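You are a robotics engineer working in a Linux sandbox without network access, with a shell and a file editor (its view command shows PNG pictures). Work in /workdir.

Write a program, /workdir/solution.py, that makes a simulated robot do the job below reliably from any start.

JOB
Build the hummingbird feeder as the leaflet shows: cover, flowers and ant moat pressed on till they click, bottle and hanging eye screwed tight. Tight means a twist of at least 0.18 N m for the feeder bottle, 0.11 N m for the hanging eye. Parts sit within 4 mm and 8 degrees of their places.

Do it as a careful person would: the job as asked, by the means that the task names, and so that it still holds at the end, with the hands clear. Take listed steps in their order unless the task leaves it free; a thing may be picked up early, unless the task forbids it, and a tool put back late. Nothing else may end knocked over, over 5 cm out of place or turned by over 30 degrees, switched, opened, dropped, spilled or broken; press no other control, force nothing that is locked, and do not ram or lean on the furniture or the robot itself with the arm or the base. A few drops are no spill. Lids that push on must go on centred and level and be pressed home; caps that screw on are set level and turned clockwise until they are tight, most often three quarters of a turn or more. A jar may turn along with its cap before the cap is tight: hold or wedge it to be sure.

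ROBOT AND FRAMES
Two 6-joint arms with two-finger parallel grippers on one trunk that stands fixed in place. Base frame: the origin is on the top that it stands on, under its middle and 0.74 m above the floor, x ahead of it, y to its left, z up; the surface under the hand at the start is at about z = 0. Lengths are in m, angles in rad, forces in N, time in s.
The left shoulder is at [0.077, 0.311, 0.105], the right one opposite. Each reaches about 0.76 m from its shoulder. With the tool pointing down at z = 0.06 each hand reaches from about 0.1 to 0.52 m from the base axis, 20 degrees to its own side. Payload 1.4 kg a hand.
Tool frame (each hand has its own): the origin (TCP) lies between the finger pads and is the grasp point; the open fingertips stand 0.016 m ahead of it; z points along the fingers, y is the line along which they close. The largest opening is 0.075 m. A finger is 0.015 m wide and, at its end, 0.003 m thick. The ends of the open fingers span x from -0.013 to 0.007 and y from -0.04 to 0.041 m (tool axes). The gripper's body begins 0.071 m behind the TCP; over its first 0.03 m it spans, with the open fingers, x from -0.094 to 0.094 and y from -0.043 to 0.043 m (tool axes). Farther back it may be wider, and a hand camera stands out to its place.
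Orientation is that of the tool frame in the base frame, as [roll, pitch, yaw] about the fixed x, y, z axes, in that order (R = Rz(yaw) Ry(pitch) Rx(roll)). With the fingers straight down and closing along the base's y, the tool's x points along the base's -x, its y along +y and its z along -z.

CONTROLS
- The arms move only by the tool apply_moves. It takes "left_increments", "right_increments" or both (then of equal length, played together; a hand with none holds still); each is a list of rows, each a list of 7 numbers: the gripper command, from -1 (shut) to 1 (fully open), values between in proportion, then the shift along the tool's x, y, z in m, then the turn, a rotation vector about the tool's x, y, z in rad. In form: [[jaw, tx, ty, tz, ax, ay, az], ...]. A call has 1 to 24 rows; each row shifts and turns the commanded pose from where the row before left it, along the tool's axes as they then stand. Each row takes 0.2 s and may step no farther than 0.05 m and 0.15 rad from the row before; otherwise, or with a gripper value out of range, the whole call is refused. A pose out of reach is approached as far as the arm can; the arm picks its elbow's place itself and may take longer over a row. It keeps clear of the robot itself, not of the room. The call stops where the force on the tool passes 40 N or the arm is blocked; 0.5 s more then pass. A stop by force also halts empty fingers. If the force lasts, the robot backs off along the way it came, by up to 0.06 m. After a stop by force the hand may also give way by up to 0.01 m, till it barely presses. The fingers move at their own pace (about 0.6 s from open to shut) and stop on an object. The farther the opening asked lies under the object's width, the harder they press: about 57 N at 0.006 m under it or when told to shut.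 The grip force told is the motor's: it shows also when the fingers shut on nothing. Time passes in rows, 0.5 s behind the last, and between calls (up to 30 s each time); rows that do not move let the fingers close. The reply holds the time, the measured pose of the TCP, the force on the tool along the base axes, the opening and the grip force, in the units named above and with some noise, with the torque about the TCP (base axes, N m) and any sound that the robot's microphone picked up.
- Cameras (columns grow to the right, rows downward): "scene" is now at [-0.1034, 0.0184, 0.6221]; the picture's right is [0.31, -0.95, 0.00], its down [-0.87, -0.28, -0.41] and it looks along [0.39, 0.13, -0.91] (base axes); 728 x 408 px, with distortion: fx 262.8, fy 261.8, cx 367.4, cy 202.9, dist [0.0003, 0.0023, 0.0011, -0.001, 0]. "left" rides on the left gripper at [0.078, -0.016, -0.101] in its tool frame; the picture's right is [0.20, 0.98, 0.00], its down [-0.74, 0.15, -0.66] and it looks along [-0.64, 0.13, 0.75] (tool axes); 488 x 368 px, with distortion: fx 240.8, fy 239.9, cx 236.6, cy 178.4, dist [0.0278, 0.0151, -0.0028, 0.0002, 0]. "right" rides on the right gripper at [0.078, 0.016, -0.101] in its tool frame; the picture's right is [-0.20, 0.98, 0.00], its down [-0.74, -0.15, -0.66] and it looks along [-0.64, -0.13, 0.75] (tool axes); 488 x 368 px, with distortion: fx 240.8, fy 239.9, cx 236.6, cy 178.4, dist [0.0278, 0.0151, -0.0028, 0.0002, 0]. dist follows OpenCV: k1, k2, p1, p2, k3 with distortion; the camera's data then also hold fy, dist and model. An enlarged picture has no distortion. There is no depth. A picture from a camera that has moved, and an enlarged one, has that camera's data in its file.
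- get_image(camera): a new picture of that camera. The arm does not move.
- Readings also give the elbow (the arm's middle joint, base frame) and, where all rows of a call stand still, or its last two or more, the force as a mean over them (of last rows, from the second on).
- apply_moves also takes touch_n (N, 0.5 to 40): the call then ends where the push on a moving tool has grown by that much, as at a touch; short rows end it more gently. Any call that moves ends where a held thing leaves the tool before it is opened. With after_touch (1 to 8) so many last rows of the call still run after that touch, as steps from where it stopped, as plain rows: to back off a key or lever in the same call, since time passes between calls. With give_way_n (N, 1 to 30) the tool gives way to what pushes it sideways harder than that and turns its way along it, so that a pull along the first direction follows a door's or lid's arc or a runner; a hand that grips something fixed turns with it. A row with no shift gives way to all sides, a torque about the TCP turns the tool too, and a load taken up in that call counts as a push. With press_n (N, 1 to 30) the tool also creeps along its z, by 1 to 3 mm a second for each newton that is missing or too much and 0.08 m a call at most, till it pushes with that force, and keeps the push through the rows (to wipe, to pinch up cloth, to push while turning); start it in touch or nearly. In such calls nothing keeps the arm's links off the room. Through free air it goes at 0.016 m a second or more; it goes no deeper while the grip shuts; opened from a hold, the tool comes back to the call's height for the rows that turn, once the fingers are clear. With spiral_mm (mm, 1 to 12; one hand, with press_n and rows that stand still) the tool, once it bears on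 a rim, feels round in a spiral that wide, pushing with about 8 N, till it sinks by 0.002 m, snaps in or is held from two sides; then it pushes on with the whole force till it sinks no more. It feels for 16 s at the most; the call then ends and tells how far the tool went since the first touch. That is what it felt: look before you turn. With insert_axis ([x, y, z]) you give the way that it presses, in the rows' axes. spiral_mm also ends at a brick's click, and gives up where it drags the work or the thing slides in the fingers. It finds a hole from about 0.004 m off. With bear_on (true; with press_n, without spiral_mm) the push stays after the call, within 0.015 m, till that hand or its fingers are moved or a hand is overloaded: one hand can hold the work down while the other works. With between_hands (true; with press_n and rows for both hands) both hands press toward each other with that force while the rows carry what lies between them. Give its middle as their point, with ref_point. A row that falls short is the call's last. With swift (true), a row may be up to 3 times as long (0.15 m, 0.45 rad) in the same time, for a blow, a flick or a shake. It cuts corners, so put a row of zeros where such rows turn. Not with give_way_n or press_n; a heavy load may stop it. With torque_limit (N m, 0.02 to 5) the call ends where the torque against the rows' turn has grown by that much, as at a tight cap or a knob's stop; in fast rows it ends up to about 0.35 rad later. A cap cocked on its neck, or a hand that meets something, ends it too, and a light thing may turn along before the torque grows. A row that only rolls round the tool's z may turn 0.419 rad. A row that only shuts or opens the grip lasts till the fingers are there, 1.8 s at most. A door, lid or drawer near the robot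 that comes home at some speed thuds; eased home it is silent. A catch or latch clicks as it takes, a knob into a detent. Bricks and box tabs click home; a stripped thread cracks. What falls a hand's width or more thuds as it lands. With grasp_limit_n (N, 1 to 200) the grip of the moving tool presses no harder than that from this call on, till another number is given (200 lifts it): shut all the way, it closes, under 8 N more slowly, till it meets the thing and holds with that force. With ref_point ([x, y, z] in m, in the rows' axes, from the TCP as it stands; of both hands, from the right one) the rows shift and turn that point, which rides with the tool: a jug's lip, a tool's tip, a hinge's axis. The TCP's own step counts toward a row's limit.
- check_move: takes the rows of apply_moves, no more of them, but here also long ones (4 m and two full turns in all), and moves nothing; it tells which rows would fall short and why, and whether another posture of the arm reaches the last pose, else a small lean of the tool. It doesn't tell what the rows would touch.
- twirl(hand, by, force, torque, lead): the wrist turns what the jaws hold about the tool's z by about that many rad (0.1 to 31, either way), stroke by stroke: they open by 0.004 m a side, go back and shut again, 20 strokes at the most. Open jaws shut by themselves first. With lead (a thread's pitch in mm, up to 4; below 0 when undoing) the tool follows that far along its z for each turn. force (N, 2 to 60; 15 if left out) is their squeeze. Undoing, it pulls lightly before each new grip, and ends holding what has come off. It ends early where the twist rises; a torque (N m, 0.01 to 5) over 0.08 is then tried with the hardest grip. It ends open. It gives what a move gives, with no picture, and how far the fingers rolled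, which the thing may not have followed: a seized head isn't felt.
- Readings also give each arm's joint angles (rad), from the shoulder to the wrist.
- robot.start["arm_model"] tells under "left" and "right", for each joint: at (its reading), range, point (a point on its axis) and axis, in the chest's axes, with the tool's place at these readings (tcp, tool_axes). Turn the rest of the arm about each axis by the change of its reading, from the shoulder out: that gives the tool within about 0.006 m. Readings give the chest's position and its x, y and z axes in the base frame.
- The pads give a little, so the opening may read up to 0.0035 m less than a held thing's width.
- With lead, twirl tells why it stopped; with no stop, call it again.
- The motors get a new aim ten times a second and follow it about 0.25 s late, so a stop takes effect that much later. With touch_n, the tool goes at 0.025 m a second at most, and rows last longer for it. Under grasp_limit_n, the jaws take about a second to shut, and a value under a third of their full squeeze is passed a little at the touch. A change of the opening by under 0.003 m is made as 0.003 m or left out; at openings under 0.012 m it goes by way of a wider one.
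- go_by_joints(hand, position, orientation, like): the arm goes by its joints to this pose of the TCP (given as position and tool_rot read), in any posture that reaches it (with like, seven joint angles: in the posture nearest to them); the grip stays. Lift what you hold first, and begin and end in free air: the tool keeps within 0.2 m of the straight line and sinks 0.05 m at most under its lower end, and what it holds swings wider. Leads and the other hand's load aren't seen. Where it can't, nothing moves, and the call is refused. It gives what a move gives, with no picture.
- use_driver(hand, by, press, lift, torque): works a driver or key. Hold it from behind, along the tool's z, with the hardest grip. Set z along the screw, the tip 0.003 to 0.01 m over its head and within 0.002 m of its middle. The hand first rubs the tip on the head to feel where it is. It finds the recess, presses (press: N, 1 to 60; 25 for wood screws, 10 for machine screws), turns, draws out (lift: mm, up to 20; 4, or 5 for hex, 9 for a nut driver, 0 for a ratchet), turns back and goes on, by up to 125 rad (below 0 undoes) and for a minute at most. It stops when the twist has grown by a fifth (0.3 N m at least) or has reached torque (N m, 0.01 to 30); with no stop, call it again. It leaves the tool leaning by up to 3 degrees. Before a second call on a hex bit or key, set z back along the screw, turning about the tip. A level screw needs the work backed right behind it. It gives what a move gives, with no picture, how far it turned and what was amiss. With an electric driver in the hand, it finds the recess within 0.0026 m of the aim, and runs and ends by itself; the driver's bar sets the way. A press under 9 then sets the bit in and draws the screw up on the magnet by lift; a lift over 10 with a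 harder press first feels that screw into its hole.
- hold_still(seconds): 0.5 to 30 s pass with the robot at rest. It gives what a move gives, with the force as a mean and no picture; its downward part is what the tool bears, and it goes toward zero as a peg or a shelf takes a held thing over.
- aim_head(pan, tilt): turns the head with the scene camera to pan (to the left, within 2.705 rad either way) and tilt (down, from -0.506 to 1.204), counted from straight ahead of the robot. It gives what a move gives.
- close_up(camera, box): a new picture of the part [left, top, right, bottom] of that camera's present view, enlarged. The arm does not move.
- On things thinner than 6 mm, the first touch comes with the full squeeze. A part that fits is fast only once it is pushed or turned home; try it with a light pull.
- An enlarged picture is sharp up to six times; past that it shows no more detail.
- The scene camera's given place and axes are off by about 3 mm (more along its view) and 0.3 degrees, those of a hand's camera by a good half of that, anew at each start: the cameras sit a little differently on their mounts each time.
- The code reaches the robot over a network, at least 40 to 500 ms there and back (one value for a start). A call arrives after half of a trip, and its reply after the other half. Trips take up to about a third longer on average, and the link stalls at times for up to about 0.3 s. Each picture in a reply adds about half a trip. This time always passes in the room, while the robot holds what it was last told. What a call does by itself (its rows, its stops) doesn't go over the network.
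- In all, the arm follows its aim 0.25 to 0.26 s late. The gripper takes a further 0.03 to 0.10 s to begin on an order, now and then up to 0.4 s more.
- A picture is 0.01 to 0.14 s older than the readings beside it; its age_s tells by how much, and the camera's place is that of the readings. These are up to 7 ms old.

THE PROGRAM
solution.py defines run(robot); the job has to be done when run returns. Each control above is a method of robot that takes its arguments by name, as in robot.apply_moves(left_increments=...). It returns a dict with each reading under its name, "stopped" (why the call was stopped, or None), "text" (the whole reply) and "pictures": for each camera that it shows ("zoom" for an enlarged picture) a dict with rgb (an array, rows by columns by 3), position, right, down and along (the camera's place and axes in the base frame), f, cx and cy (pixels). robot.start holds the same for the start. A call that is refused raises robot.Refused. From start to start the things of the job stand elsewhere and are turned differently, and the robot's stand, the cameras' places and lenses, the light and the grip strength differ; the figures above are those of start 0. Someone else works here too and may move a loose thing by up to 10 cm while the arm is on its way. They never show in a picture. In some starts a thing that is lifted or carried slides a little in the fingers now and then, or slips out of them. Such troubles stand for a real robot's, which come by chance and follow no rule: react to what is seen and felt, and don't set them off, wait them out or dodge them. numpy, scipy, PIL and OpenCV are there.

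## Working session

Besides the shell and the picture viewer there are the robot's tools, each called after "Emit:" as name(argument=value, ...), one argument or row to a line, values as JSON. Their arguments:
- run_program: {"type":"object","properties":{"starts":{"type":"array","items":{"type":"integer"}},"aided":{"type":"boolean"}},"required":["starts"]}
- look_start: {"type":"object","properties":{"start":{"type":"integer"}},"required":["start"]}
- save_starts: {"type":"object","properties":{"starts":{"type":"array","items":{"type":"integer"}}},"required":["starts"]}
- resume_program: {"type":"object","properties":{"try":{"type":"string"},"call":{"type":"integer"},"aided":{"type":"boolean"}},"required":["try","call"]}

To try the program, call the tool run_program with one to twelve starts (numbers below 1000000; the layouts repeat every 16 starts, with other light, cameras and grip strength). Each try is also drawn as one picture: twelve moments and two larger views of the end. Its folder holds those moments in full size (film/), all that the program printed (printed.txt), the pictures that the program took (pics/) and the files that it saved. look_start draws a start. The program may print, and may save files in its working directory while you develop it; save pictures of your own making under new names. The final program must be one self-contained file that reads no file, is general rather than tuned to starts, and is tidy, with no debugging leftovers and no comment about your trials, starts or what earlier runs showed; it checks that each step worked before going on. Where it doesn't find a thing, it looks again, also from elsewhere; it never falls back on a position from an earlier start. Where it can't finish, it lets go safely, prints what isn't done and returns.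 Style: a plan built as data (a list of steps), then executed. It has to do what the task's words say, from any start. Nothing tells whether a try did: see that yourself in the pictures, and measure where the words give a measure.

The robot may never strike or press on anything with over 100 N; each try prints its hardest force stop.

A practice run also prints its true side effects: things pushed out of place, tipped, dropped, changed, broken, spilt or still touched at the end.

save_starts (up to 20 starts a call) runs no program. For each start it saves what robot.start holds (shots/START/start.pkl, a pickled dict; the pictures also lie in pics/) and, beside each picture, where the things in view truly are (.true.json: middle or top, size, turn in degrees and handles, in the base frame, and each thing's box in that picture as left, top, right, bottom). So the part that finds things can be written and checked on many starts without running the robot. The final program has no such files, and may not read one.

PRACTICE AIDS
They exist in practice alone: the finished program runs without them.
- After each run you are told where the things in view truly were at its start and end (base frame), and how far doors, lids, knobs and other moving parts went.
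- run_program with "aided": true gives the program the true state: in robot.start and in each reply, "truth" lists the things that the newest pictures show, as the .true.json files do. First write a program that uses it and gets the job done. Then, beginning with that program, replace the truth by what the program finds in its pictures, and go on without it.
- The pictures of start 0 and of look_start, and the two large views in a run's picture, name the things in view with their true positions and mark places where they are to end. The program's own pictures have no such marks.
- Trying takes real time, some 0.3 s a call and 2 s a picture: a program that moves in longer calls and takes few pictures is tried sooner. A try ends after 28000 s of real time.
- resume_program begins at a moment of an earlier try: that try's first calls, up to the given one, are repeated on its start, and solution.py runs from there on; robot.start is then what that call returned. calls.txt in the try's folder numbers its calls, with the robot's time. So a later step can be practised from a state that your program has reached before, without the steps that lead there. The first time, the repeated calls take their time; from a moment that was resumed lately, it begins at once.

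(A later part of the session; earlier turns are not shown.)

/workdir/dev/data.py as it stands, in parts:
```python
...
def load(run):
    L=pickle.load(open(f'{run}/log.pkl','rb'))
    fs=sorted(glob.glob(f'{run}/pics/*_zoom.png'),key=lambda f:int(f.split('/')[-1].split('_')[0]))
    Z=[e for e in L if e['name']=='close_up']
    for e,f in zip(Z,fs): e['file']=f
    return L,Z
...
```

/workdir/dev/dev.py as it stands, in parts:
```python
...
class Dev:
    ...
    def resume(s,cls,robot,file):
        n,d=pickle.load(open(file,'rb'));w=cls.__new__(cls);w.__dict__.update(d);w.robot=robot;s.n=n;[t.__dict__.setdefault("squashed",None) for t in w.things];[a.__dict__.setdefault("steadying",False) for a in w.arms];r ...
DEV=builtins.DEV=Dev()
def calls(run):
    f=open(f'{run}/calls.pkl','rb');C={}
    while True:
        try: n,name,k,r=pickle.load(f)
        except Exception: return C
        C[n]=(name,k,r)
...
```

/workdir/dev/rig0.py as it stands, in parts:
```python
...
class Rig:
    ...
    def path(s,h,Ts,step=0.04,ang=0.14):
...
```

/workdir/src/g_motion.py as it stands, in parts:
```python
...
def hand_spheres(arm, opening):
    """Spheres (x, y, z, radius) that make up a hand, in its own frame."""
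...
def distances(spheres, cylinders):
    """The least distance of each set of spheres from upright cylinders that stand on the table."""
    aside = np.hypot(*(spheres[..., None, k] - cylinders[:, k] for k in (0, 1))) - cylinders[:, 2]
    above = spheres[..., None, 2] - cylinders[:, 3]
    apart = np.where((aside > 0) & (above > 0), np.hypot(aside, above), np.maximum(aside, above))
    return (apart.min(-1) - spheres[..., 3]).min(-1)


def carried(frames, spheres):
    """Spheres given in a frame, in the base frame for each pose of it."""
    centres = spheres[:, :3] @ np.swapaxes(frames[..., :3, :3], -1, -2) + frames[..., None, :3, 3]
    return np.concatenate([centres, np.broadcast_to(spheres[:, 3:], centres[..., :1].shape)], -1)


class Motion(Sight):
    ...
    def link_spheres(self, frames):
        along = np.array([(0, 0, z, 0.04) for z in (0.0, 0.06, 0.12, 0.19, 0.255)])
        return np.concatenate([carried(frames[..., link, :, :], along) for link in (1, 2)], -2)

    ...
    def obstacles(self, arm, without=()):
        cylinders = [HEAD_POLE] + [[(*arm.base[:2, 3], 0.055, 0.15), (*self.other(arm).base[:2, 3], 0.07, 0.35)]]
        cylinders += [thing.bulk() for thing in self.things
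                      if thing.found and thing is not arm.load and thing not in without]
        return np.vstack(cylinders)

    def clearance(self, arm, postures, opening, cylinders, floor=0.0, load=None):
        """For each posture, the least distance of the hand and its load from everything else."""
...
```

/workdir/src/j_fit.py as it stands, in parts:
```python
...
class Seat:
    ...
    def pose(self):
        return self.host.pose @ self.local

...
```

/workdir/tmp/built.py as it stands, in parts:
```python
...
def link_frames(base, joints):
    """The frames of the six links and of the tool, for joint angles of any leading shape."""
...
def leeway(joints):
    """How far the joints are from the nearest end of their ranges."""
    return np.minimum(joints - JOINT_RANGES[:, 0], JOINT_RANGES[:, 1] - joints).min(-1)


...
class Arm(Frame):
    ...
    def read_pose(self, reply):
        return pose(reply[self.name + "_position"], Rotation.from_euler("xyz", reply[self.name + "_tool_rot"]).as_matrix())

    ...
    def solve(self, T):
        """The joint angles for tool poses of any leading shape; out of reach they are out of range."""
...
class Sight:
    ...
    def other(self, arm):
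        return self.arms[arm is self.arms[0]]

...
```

```bash
cd /workdir && cat > tmp/pr2.py <<'E'
import sys;sys.path.insert(0,'/workdir/dev')
from dev import *
from l_plan import *
w=DEV.resume(Assembly,None,'runs/032_start0/cp_probe.pkl')
D=[(w.arms[n=='right'],T,y) for n,T,y in pickle.load(open('tmp/pr.pkl','rb'))];y=np.array([d[2] for d in D])
groups=dict(tips=range(0,18),fing=range(18,42),body=range(42,51),wrist=range(51,54),cam=range(54,57),fore=range(62,67))
R=[]
for a,T,_ in D:
    S=np.vstack([carried(T,hand_spheres(a,0.075)),w.link_spheres(link_frames(a.base,a.solve(T)))])
    R.append([[distances(S[list(g)],np.array([c]))/MM for g in groups.values()] for c in ([0,0,0,2.0],[*a.base[:2,3],0,2],[*w.other(a).base[:2,3],0,2])])
R=np.array(R);c=np.array([w.clearance(a,a.solve(T)[None],0.075,w.obstacles(a),-1)[0] for a,T,_ in D])/MM
print(np.percentile(c[y==1],[0,10,50,90,95,99,100]).round(),np.percentile(c[y==0],[0,1,5,10,50]).round())
for i in np.flatnonzero((y==1)&(c>-8)):
    print(y[i],c[i].round(),D[i][0].name,(D[i][1][:3,3]/MM).round(),R[i,0].astype(int),R[i,1,:5].astype(int),D[i][0].solve(D[i][1]).round(1))
print('min free',R[y==0].min(0).astype(int),np.sort(R[y==0],0)[3].astype(int))
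for r in ('031_start7','031_start10'):
    C=calls('runs/'+r)
    for n,(nm,k,rep) in C.items():
        if "robot's body" in rep['text']:
            a=w.arms[0];T=a.read_pose(rep);S=np.vstack([carried(T,hand_spheres(a,0.075)),w.link_spheres(link_frames(a.base,a.solve(T)))])
            print(n,(T[:3,3]/MM).round(),[int(distances(S[list(g)],np.array([[0,0,0,2.0]]))/MM) for g in groups.values()],a.solve(T).round(1),rep['left_grip_width'])
E
python3 tmp/pr2.py
```

```text
[-72. -32. -11.  25.  29.  32.  33.] [-81. -22. -10.  -1.  35.]
1 7.0 left [126. 180.  60.] [192 154 121 150 239 159] [105  91  84 109  60] [-1.2 -0.5  2.2  1.3  0.1  0.7]
1 22.0 left [109. 137.  25.] [135 102  88 116 132 117] [132  96  80 105 150] [-1.8 -0.4  2.4  1.2 -0.7 -1.5]
1 23.0 left [103. 155.  60.] [146 119  97 145 236 154] [108  87  77 109 140] [-1.2 -0.4  2.2  1.5  0.3  1.7]
1 23.0 left [  58. -147.   60.] [115  95  88 128 162  57] [400 369 354 389 452] [-1.4  0.6  1.   1.5  0.1 -1.8]
1 -0.0 left [  58. -188.   59.] [155 123 111 142 160  74] [452 409 389 380 380] [-1.4  0.5  1.3  0.8  0.8  0.9]
1 26.0 left [ 91. 149.  60.] [141 118 107 122  91 128] [111  90  80 111 167] [-1.4 -0.5  2.2  1.4 -0.3 -1.6]
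1 -3.0 left [  84. -173.   29.] [149 130 123 160 187  57] [428 404 393 426 483] [-1.4  0.8  0.8  1.5 -0.1 -1.7]
1 33.0 left [104. 146.  25.] [154 119  86 112 210 122] [120 100  92 124 112] [-1.4 -0.4  2.3  1.2  0.1  1. ]
1 25.0 left [ 88. 165.  25.] [144 129 123 165 144 167] [ 98  87  84 126 120] [-1.1 -0.3  2.3  1.2  0.1 -0.8]
1 7.0 left [129. 194.  75.] [205 177 149 184 273 201] [94 71 60 76 63] [-1.  -0.7  2.2  1.4  0.2  0.9]
1 22.0 left [107. 161.  25.] [159 154 152 192 117 197] [104  87  82 125 145] [-0.9 -0.3  2.3  1.2  0.1 -1. ]
1 22.0 left [116. 135.  25.] [137  90  62  97 183  97] [128 106  97 128 147] [-1.6 -0.3  2.3  1.2 -0.1  1.4]
1 -1.0 left [ 110. -155.   25.] [185 163 143 107  51  43] [431 402 388 382 350] [-1.5  0.6  1.2  1.  -0.2 -0.6]
1 3.0 left [  32. -168.   25.] [134  97  80 100 110  43] [438 397 376 357 343] [-1.5  0.5  1.5  0.7  0.5  0.7]
1 6.0 right [ 19. -65.  60.] [ 45  50  51  86 172 150] [214 167 142 110 106] [ 1.4 -0.6  2.4  0.7 -0.6 -0.7]
1 9.0 right [ 117. -175.   60.] [191 162 146 126  74 130] [ 93  72  63  97 168] [ 1.4 -0.4  2.2  1.6  0.4  2. ]
1 31.0 right [ 136. -174.   25.] [198 145 103 104 202 105] [109 105 104 147  86] [ 1.3 -0.2  2.2  1.2  0.1 -0.7]
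1 -1.0 right [ 47. 153.  60.] [118  92  81 112 133  41] [415 384 369 378 357] [ 1.5  0.6  1.1  1.2 -0.5 -1. ]
1 -7.0 right [140. 155.  25.] [171 118  83 108 185  28] [415 379 360 393 433] [ 1.5  0.7  1.1  1.3  0.2 -1.9]
1 -5.0 right [103. -24.  25.] [ 63  40  30  63 104 102] [265 227 204 156 141] [ 1.5 -0.3  2.3  0.5  0.2  0.3]
1 17.0 right [ 106. -162.   60.] [164 144 134 148  93 155] [102  81  72 103 157] [ 1.2 -0.5  2.2  1.4  0.2  1.5]
1 13.0 right [ 59. 144.  60.] [110  88  74 122 179  48] [400 380 370 402 424] [ 1.5  0.7  0.8  1.6 -0.5 -1.7]
1 16.0 right [ 114. -165.   60.] [169 161 146 192 285 217] [102  80  71 104 141] [ 0.8 -0.4  2.2  1.6 -0.6 -2. ]
1 26.0 right [  30. -149.   25.] [115  93  72 119 198 155] [128 100  84  80  87] [ 1.9 -0.6  2.4  1.   0.3  0.7]
1 3.0 right [ 67. -55.  60.] [46 42 41 83 49 91] [206 198 196 240 214] [ 1.3  0.1  1.7  1.4 -0.1  0.8]
1 15.0 right [ 131. -185.   60.] [205 172 141 162 256 174] [97 78 70 97 82] [ 1.1 -0.5  2.2  1.4 -0.1 -0.9]
1 29.0 right [ 144. -182.   25.] [205 157 118 134 226 136] [107  98  95 136  84] [ 1.2 -0.3  2.2  1.2  0.  -0.8]
1 31.0 right [ 236. -223.   25.] [294 256 237 225 202 240] [172 134 112  80  86] [ 0.6 -0.7  2.5  0.8  0.4  0.6]
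min free [[ 26  11  -5   4  20 -30]
 [ 81  64  57  64  33 -39]
 [ 74  55  50  94  54  99]] [[ 48  28  11  26  29   9]
 [ 93  71  59  76  46 -39]
 [ 97  88  72 107  81 122]]
101 [71. 41. 26.] [48, 37, 31, 64, 47, 68] [-1.4  0.   2.   1.1 -0.  -1. ] 0.044
113 [69. 43. 44.] [48, 37, 32, 65, 47, 69] [-1.4 -0.   1.9  1.1 -0.  -1. ] 0.044
120 [69. 45. 53.] [48, 37, 32, 65, 48, 69] [-1.4 -0.   1.9  1.2 -0.  -1. ] 0.044
126 [69. 45. 53.] [48, 37, 32, 66, 48, 69] [-1.4 -0.   1.9  1.2 -0.  -1. ] 0.044
145 [ 60. 156.  30.] [120, 90, 80, 113, 151, 114] [-1.4 -0.3  2.2  1.2 -0.  -0.6] 0.0439
154 [ 60. 156.  27.] [120, 90, 79, 112, 151, 114] [-1.4 -0.3  2.2  1.2 -0.  -0.6] 0.0439
```

```bash
cd /workdir && cat > tmp/pr3.py <<'E'
import sys;sys.path.insert(0,'/workdir/dev')
from dev import *
from l_plan import *
from scipy.optimize import minimize
w=DEV.resume(Assembly,None,'runs/032_start0/cp_probe.pkl')
D=[(w.arms[n=='right'],T,y) for n,T,y in pickle.load(open('tmp/pr.pkl','rb'))]
D=[d for d in D if leeway(d[0].solve(d[1]))>0];y=np.array([d[2] for d in D])
S=np.array([np.vstack([carried(T,hand_spheres(a,0.075)),w.link_spheres(link_frames(a.base,a.solve(T)))[5:]]) for a,T,_ in D])
def parts(p):
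    p=np.array(p)/1000
    base=np.array([[0.06,s*0.3+k*p[2],p[3],p[4]] for s in (1,-1) for k in (-1,0,1)]+[[0.06,s*0.3,p[5],0.15] for s in (1,-1)])
    return np.array([distances(S[:,:57],np.array([[p[6],0,p[0],2]])),distances(S[:,57:],np.array([[p[6],0,p[1],2]])),distances(S[:,:57],base)])/MM
def loss(p):
    c=parts(p).min(0);return np.where(y==1,3*np.logaddexp(0,c/3).clip(max=6),np.logaddexp(0,-c/3).clip(max=3)).sum()
for x0 in ([35,30,65,40,50,60,0],[40,50,60,50,60,50,0]):
    r=minimize(loss,x0,method='Nelder-Mead');print(r.x.round(),r.fun)
    P=parts(r.x);c=P.min(0);print(np.percentile(c[y==1],[0,10,50,90,95,99,100]).round(),np.percentile(c[y==0],[0,1,5,10,50]).round())
for i in np.flatnonzero((y==1)&(c>-3)): print(D[i][0].name,(D[i][1][:3,3]/MM).round(),P[:,i].round(),D[i][0].solve(D[i][1]).round(1))
print([(P[k][y==0]<0).sum() for k in range(3)])
E
python3 tmp/pr3.py
```

```text
[   27.    24.    76.    44.    55. -2213.     0.] 177.7432032131772
[-50. -25.  -6.   2.   9.  15.  15.] [-54.  -7.   1.   6.  41.]
[   27.    24.    76.    41.    61. -3756.     0.] 177.42963312510545
[-50. -24.  -5.   2.   9.  14.  15.] [-54.  -7.   1.   6.  40.]
left [ 69. -29.  25.] [ 10.  51. 110.] [-1.4  0.2  1.8  1.1  0.1 -1.9]
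left [ -45. -111.   57.] [18. -2. 81.] [-2.   0.7  1.   1.6 -0.6 -1.7]
left [ 91. 149.  60.] [ 64. 104.  -3.] [-1.4 -0.5  2.2  1.4 -0.3 -1.6]
left [ 52. -30.  25.] [ 9. 56. 96.] [-1.4  0.3  1.7  1.1  0.2 -1.6]
left [ 74. -86.  25.] [-0. 29. 76.] [-1.5  0.2  1.9  0.5  0.3  0.4]
left [129. 194.  75.] [123. 177.  -2.] [-1.  -0.7  2.2  1.4  0.2  0.9]
left [107. 161.  25.] [ 90. 173.  -0.] [-0.9 -0.3  2.3  1.2  0.1 -1. ]
left [ 43. -92.  25.] [ 2. 27. 40.] [-1.5  0.4  1.6  1.   0.6  1.2]
left [116. 135.  25.] [35. 74. -3.] [-1.6 -0.3  2.3  1.2 -0.1  1.4]
right [ 19. -65.  60.] [ 18. 127.   0.] [ 1.4 -0.6  2.4  0.7 -0.6 -0.7]
right [ 136. -174.   25.] [76. 81. -2.] [ 1.3 -0.2  2.2  1.2  0.1 -0.7]
right [103. -24.  25.] [ 3. 79. 27.] [ 1.5 -0.3  2.3  0.5  0.2  0.3]
right [ 67. -55.  60.] [14. 67. 91.] [ 1.3  0.1  1.7  1.4 -0.1  0.8]
right [   3. -146.   25.] [ 2. 39.  8.] [ 1.7 -0.2  2.2  1.2 -0.   0.7]
right [ 144. -182.   25.] [ 91. 112.  -1.] [ 1.2 -0.3  2.2  1.2  0.  -0.8]
right [87. -8. 25.] [ 0. 38. 94.] [1.4 0.3 1.7 1.1 0.  0.4]
right [89. 14. 25.] [ 15. 105.  93.] [ 1.2 -0.1  2.2  0.4 -0.7 -0.8]
[np.int64(28), np.int64(5), np.int64(9)]
```

```bash
cd /workdir && grep -h gripped runs/03[01]*/log.txt | awk '{k=$4" "$6; if(!(k in a)||$5<a[k])a[k]=$5; if($5>b[k])b[k]=$5} END{for(k in a)print k,a[k],b[k]}'; grep -E '^ *45[0-2] ' runs/031_start6/log.txt | cut -c1-170; grep -h route runs/03[01]*/log.txt | awk '$6>0{print $4,$5,$6}' | sort -n | awk '{printf "%s/%s/%s ",$1,$2,$3}'; echo; grep -v -E 'follow|trim|route' runs/030_start4/log.txt | awk '/CHECKPOINT moat0/{p=1} p' | grep -A4 -B3 -m1 gripped | cut -c1-150
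python3 - <<'E'
import sys;sys.path.insert(0,'/workdir/dev')
from dev import *
from l_plan import *
import glob,collections
w=DEV.resume(Assembly,None,'runs/032_start0/cp_probe.pkl');a=w.arms[0]
C=calls('runs/031_start6');T=a.read_pose(C[451][2]);
for i,r in enumerate(C[452][1]['left_increments']):
    T=T@pose(r[1:4],r[4:])
    if i%3==0: print(i,a.solve(T).round(2),((T@inv(WRIST_TO_TCP))[:2,3]-a.base[:2,3]).round(3))
H=collections.Counter()
for r in glob.glob('runs/03[01]_*'):
    for n,(nm,k,rep) in calls(r).items():
        if rep.get('heard'): H[nm,str(rep['heard'])]+=1
        if rep.get('stopped'): H[nm,'STOP',re.sub(r'[\d.]+','#',str(rep['stopped']))]+=1
print(H)
E
```

```text
flower 28 26.60 27.50
eye 31.50 30.30 30.40
moat 50 48.30 49.20
cover 41 39.90 41.00
perch 6.80 0.00 6.10
bottle 55.50 53.60 54.50
ring 29 25.70 28.10
eye 5.70 4.80 5.20
perch 5.40 5.00 5.00
valve 28 26.30 26.70
 450  724.4 .look left cover sup 0.91 817 sur 7 d [1.1 0.1 0.3] [-0.1 0.1 -0.1] at [-0.3 0.1 22.3] 0.08
 451  724.4 .look left flower sup 0.98 189 sur 2 d [1.1 0.3 -0.2] [0.3 0.1 -0.2] at [-29.7 -29.9 2.3] 0.14
 451  724.4 off flower [0.2 -0.1 -0.3] [0.0 0.1 0.1] 3
 451  724.4 CHECKPOINT flower2 call 451
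 451  724.4 CARRY flower 1.86 left 0.00 False
 451  724.4 ..route 4.20 0.00 12
 452  730.8 !! apply_moves None left hand out of reach, approached as far as the arm can: row 19 (row 19: the arm can't take that pose from this posture; short by 0.019 m
 452  730.8 ..  at left [238.4 316.4 524.1] F [0.8 0.0 -2.0] M [2.0 9.0 5.0] w 43.70 strain [94.8 46.0 95.0 4.8 -20.9 -97.8]
 452  730.8 FAILURE the left arm was stopped on its way
 452  730.8 CHECKPOINT fail452 call 452
0.72/0.00/4 0.85/0.00/1 0.88/0.00/1 0.91/0.00/1 0.91/0.00/4 0.95/0.00/1 0.95/0.00/3 0.97/0.00/1 0.97/0.00/1 1.01/0.00/4 1.09/0.00/5 1.14/0.00/2 1.15/0.00/3 1.15/0.00/5 1.19/0.00/1 1.20/0.00/2 1.21/0.00/2 1.22/0.00/4 1.23/0.00/2 1.27/0.00/2 1.28/0.00/1 1.29/0.00/1 1.29/0.00/3 1.34/0.00/1 1.34/0.00/1 1.35/0.00/5 1.38/0.00/3 1.39/0.00/1 1.39/0.00/1 1.39/0.00/5 1.40/0.00/1 1.40/0.00/2 1.41/0.00/1 1.41/0.00/2 1.44/0.00/1 1.47/0.00/1 1.47/0.00/5 1.48/0.00/2 1.48/0.00/3 1.49/0.00/2 1.49/0.00/6 1.50/0.00/4 1.52/0.00/7 1.53/0.00/3 1.54/0.00/1 1.54/0.00/2 1.55/0.00/1 1.55/0.00/2 1.55/0.00/2 1.58/0.00/1 1.59/0.00/1 1.59/0.00/2 1.60/0.00/1 1.60/0.00/2 1.61/0.00/2 1.61/0.00/4 1.63/0.00/1 1.64/0.00/2 1.64/0.00/2 1.66/0.00/1 1.66/0.00/3 1.66/0.00/4 1.66/0.00/8 1.67/0.00/58 1.68/0.00/1 1.69/0.00/1 1.69/0.00/1 1.69/0.00/2 1.69/0.00/7 1.70/0.00/1 1.70/0.00/2 1.71/0.00/2 1.71/0.00/3 1.72/0.00/3 1.73/0.00/2 1.74/0.00/2 1.75/0.00/4 1.76/0.00/1 1.76/0.00/1 1.76/0.00/1 1.76/0.00/4 1.77/0.00/1 1.77/0.00/1 1.80/0.00/2 1.80/0.00/3 1.82/0.00/2 1.83/0.00/1 1.83/0.00/2 1.83/0.00/2 1.84/0.00/2 1.84/0.00/3 1.84/0.00/5 1.85/0.00/4 1.86/0.00/1 1.86/0.00/19 1.87/0.00/1 1.87/0.00/5 1.89/0.00/1 1.89/0.00/4 1.90/0.00/1 1.90/0.00/4 1.91/0.00/1 1.92/0.00/2 1.93/0.00/1 1.93/0.00/2 1.93/0.00/3 1.93/0.00/3 1.94/0.00/3 1.94/0.00/4 1.95/0.00/17 1.95/0.00/2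 1.96/0.00/1 1.96/0.00/1 1.97/0.00/1 1.97/0.00/4 1.98/0.00/124 1.99/0.00/2 2.00/0.00/1 2.00/0.00/13 2.00/0.00/3 2.02/0.00/1 2.02/0.00/5 2.03/0.00/1 2.04/0.00/3 2.08/0.00/2 2.08/0.00/2 2.09/0.00/2 2.09/0.00/3 2.10/0.00/3 2.12/0.00/1 2.12/0.00/1 2.12/0.00/5 2.16/0.00/3 2.19/0.00/1 2.19/0.00/4 2.20/0.00/1 2.21/0.00/2 2.22/0.00/2 2.22/0.00/2 2.23/0.00/3 2.23/0.00/4 2.24/0.00/2 2.24/0.00/6 2.25/0.00/1 2.25/0.00/3 2.25/0.00/6 2.27/0.00/2 2.28/0.00/1 2.28/0.00/2 2.28/0.00/3 2.28/0.00/4 2.29/0.00/2 2.34/0.00/1 2.34/0.00/2 2.34/0.00/6 2.36/0.00/6 2.37/0.00/1 2.38/0.00/1 2.38/0.00/1 2.40/0.00/1 2.43/0.00/1 2.44/0.00/1 2.44/0.00/24 2.45/0.00/3 2.46/0.00/1 2.46/0.00/1 2.48/0.00/1 2.48/0.00/1 2.48/0.00/4 2.50/0.00/2 2.52/0.00/3 2.53/0.00/2 2.53/0.00/2 2.53/0.00/5 2.54/0.00/2 2.57/0.00/2 2.58/0.00/5 2.58/0.00/6 2.59/0.00/1 2.59/0.00/1 2.59/0.00/6 2.59/0.00/7 2.61/0.00/5 2.64/0.00/1 2.66/0.00/2 2.67/0.00/41 2.68/0.00/1 2.68/0.00/1 2.68/0.00/19 2.69/0.00/2 2.70/0.00/3 2.71/0.00/1 2.72/0.00/2 2.72/0.00/23 2.72/0.00/3 2.73/0.00/1 2.75/0.00/1 2.75/0.00/23 2.76/0.00/1 2.77/0.00/9 2.78/0.00/1 2.80/0.00/1 2.80/0.00/13 2.81/0.00/5 2.82/0.00/9 2.83/0.00/6 2.83/0.00/6 2.86/0.00/2 2.86/0.00/7 2.88/0.00/2 2.88/0.00/8 2.89/0.00/2 2.89/0.00/2 2.92/0.00/5 2.93/0.00/18 2.93/0.00/2 2.95/0.00/1 2.95/0.00/1 2.96/0.00/2 2.98/0.00/7 2.99/0.00/1 2.99/0.00/1 2.99/0.00/64 3.02/0.00/11 3.03/0.00/4 3.06/0.00/11 3.06/0.00/3 3.07/0.00/15 3.10/0.00/20 3.11/0.00/5 3.12/0.00/2 3.13/0.00/3 3.16/0.00/2 3.21/0.00/2 3.21/0.00/9 3.24/0.00/2 3.26/0.00/3 3.26/0.00/5 3.26/0.00/6 3.28/0.00/1 3.29/0.00/1 3.31/0.00/10 3.31/0.00/13 3.31/0.00/18 3.32/0.00/2 3.33/0.00/1 3.34/0.00/8 3.35/0.00/1 3.37/0.00/1 3.38/0.00/12 3.39/0.00/1 3.40/0.00/1 3.40/0.00/3 3.40/0.00/3 3.41/0.00/5 3.42/0.00/6 3.42/0.00/6 3.43/0.00/2 3.43/0.00/4 3.44/0.00/2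 3.44/0.00/3 3.46/0.00/1 3.46/0.00/4 3.48/0.00/2 3.52/0.00/1 3.52/0.00/28 3.53/0.00/1 3.53/0.00/6 3.54/0.00/1 3.58/0.00/1 3.60/0.00/3 3.60/0.00/4 3.61/0.00/8 3.62/0.00/2 3.62/0.00/4 3.62/0.00/5 3.62/0.00/6 3.63/0.00/3 3.63/0.00/8 3.67/0.00/1 3.67/0.00/15 3.68/0.00/2 3.69/0.00/5 3.69/0.00/5 3.72/0.00/4 3.78/0.00/10 3.83/0.00/1 3.83/0.00/31 3.84/0.00/4 3.86/0.00/14 3.86/0.00/4 3.86/0.00/7 3.87/0.00/4 3.92/0.00/7 3.93/0.00/26 3.94/0.00/22 3.96/0.00/4 3.97/0.00/3 3.98/0.00/7 4.00/0.00/2 4.01/0.00/8 4.01/0.00/9 4.04/0.00/22 4.11/0.00/2 4.15/0.00/2 4.20/0.00/12 4.21/0.00/2 4.27/0.00/12 5.35/0.00/20 
 730 1380.9 .look left eye sup 0.82 253 sur 12 d [-0.5 -0.3 -0.1] [-0.2 -0.3 0.1] at [406.3 441.3 3.8] 0.09
 730 1380.9   align [0.8 -0.8 -0.8] [0.3 -0.4 -0.1] [0.7 -0.7 -0.4 0.3 -0.3 -0.0]
 731 1383.3 ..  at left [405.7 440.0 42.1] F [-0.8 -0.2 -0.2] M [-3.0 0.0 0.0] w 4.90 strain [-0.0 -0.1 0.1 -0.2 0.1 0.1]
 731 1383.3 gripped eye 4.90 5.70
 732 1386.6 ..  at left [405.5 440.1 65.3] F [-0.7 -0.5 -2.2] M [5.0 -6.0 0.0] w 4.90 strain [-0.1 -1.1 -0.1 -0.0 0.0 -0.0]
 733 1386.6 .look left eye sup 0.48 232 sur 0 d [1.6 -2.4 1.1] [-6.6 -1.2 2.8] at [13.5 -1.0 35.9] 0.65
 734 1386.6 .look left eye sup 0.92 212 sur 21 d [1.3 -7.6 5.7] [-2.7 -0.4 -0.3] at [15.8 -0.1 44.9] 2.59
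 735 1394.8 ..  at right [284.9 86.9 156.9] F [-2.0 -3.3 0.5] M [-4.0 0.0 -3.0] w 74.90 strain [4.3 3.5 -1.6 -6.7 -2.9 1.7]Traceback (most recent call last):
  File "<stdin>", line 6, in <module>
  File "/workdir/src/e_arm.py", line 94, in read_pose
    return pose(reply[self.name + "_position"], Rotation.from_euler("xyz", reply[self.name + "_tool_rot"]).as_matrix())
                ~~~~~^^^^^^^^^^^^^^^^^^^^^^^^^
KeyError: 'left_position'
```

```bash
cd /workdir && grep -H 'gripped perch 0' runs/03[01]*/log.txt; grep -H FAILURE runs/03[01]*/log.txt | cut -c6-110
python3 - <<'E'
import sys;sys.path.insert(0,'/workdir/dev')
from dev import *
from l_plan import *
import glob,collections
w=DEV.resume(Assembly,None,'runs/032_start0/cp_probe.pkl');a=w.arms[0]
C=calls('runs/031_start6');T=a.read_pose(C[449][2]);
for i,r in enumerate(C[452][1]['left_increments']):
    T=T@pose(r[1:4],r[4:])
    if i%3==0 and i>10: print(i,a.solve(T).round(2),((T@inv(WRIST_TO_TCP))[:2,3]-a.base[:2,3]).round(3))
H=collections.Counter()
for r in glob.glob('runs/03[01]_*'):
    for n,(nm,k,rep) in calls(r).items():
        if rep.get('heard'): H[nm,re.sub(r'[\d.]+','#',str(rep['heard']))]+=1
        if rep.get('stopped'): H[nm,'STOP',re.sub(r'[\d.]+','#',str(rep['stopped']))]+=1
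print(H.most_common(12))
E
```

```text
runs/030_start1/log.txt: 246  373.9 gripped perch 0.00 6.80
030_start1/log.txt: 246  373.9 FAILURE the fingers did not close on the perch
030_start1/log.txt: 717 1041.9 FAILURE the left arm was stopped on its way
030_start1/log.txt: 724 1047.3 FAILURE the left arm was stopped on its way
030_start1/log.txt: 730 1052.2 FAILURE the left arm was stopped on its way
030_start15/log.txt: 466  693.6 FAILURE the flower has slipped from the fingers
030_start15/log.txt: 568  794.8 FAILURE the flower did not enter its seat
030_start15/log.txt: 699  920.9 FAILURE the flower did not enter its seat
030_start15/log.txt: 787 1002.9 FAILURE the flower has slipped from the fingers
030_start4/log.txt: 741 1401.5 FAILURE the moat is not where it was
030_start4/log.txt: 757 1429.5 FAILURE the moat is not where it was
030_start4/log.txt: 772 1455.5 FAILURE the moat is not where it was
030_start5/log.txt: 214  375.8 FAILURE the perch is not where it was
030_start5/log.txt: 583  952.0 FAILURE the left hand cannot bring the ring to its place
030_start5/log.txt: 590  958.9 FAILURE the left hand cannot bring the ring to its place
030_start5/log.txt: 595  962.5 FAILURE the left hand cannot bring the ring to its place
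031_start10/log.txt: 101  181.3 FAILURE the valve is not where it was
031_start10/log.txt: 145  224.9 FAILURE the left arm was stopped on its way
031_start10/log.txt: 154  234.8 FAILURE the left arm was stopped on its way
031_start10/log.txt: 562  811.2 FAILURE the ring has slipped from the fingers
031_start11/log.txt: 536  750.9 FAILURE the ring has slipped from the fingers
031_start11/log.txt: 620  803.6 FAILURE no ring can be found
031_start11/log.txt: 700  851.4 FAILURE no ring can be found
031_start11/log.txt: 779  898.3 FAILURE no ring can be found
031_start25/log.txt: 727 1284.7 FAILURE the moat has slipped from the fingers
031_start25/log.txt: 790 1352.4 FAILURE no moat can be found
031_start25/log.txt: 850 1415.7 FAILURE no moat can be found
031_start25/log.txt: 910 1478.5 FAILURE no moat can be found
031_start6/log.txt: 452  730.8 FAILURE the left arm was stopped on its way
031_start6/log.txt: 560  896.2 FAILURE the ring has slipped from the fingers
031_start6/log.txt: 643  961.0 FAILURE no ring can be found
031_start6/log.txt: 723 1025.3 FAILURE no ring can be found
031_start7/log.txt: 101  181.9 FAILURE the left arm was stopped on its way
031_start7/log.txt: 113  195.0 FAILURE the left arm was stopped on its way
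031_start7/log.txt: 120  201.5 FAILURE the left arm was stopped on its way
031_start7/log.txt: 126  205.8 FAILURE the left arm was stopped on its way
031_start8/log.txt: 682 1204.9 FAILURE the moat is not where it was
12 [-0.23 -0.37  1.05  1.24 -0.22 -0.01] [ 0.149 -0.035]
15 [-0.13 -0.56  0.95  1.21 -0.24 -0.04] [ 0.052 -0.007]
18 [-2.26 -0.34  0.98  4.28 -0.67  2.91] [-0.006 -0.008]
21 [-2.89 -0.17  0.92  4.38  0.16  2.89] [-0.076 -0.02 ]
[(('apply_moves', 'snap'), 57)]
```

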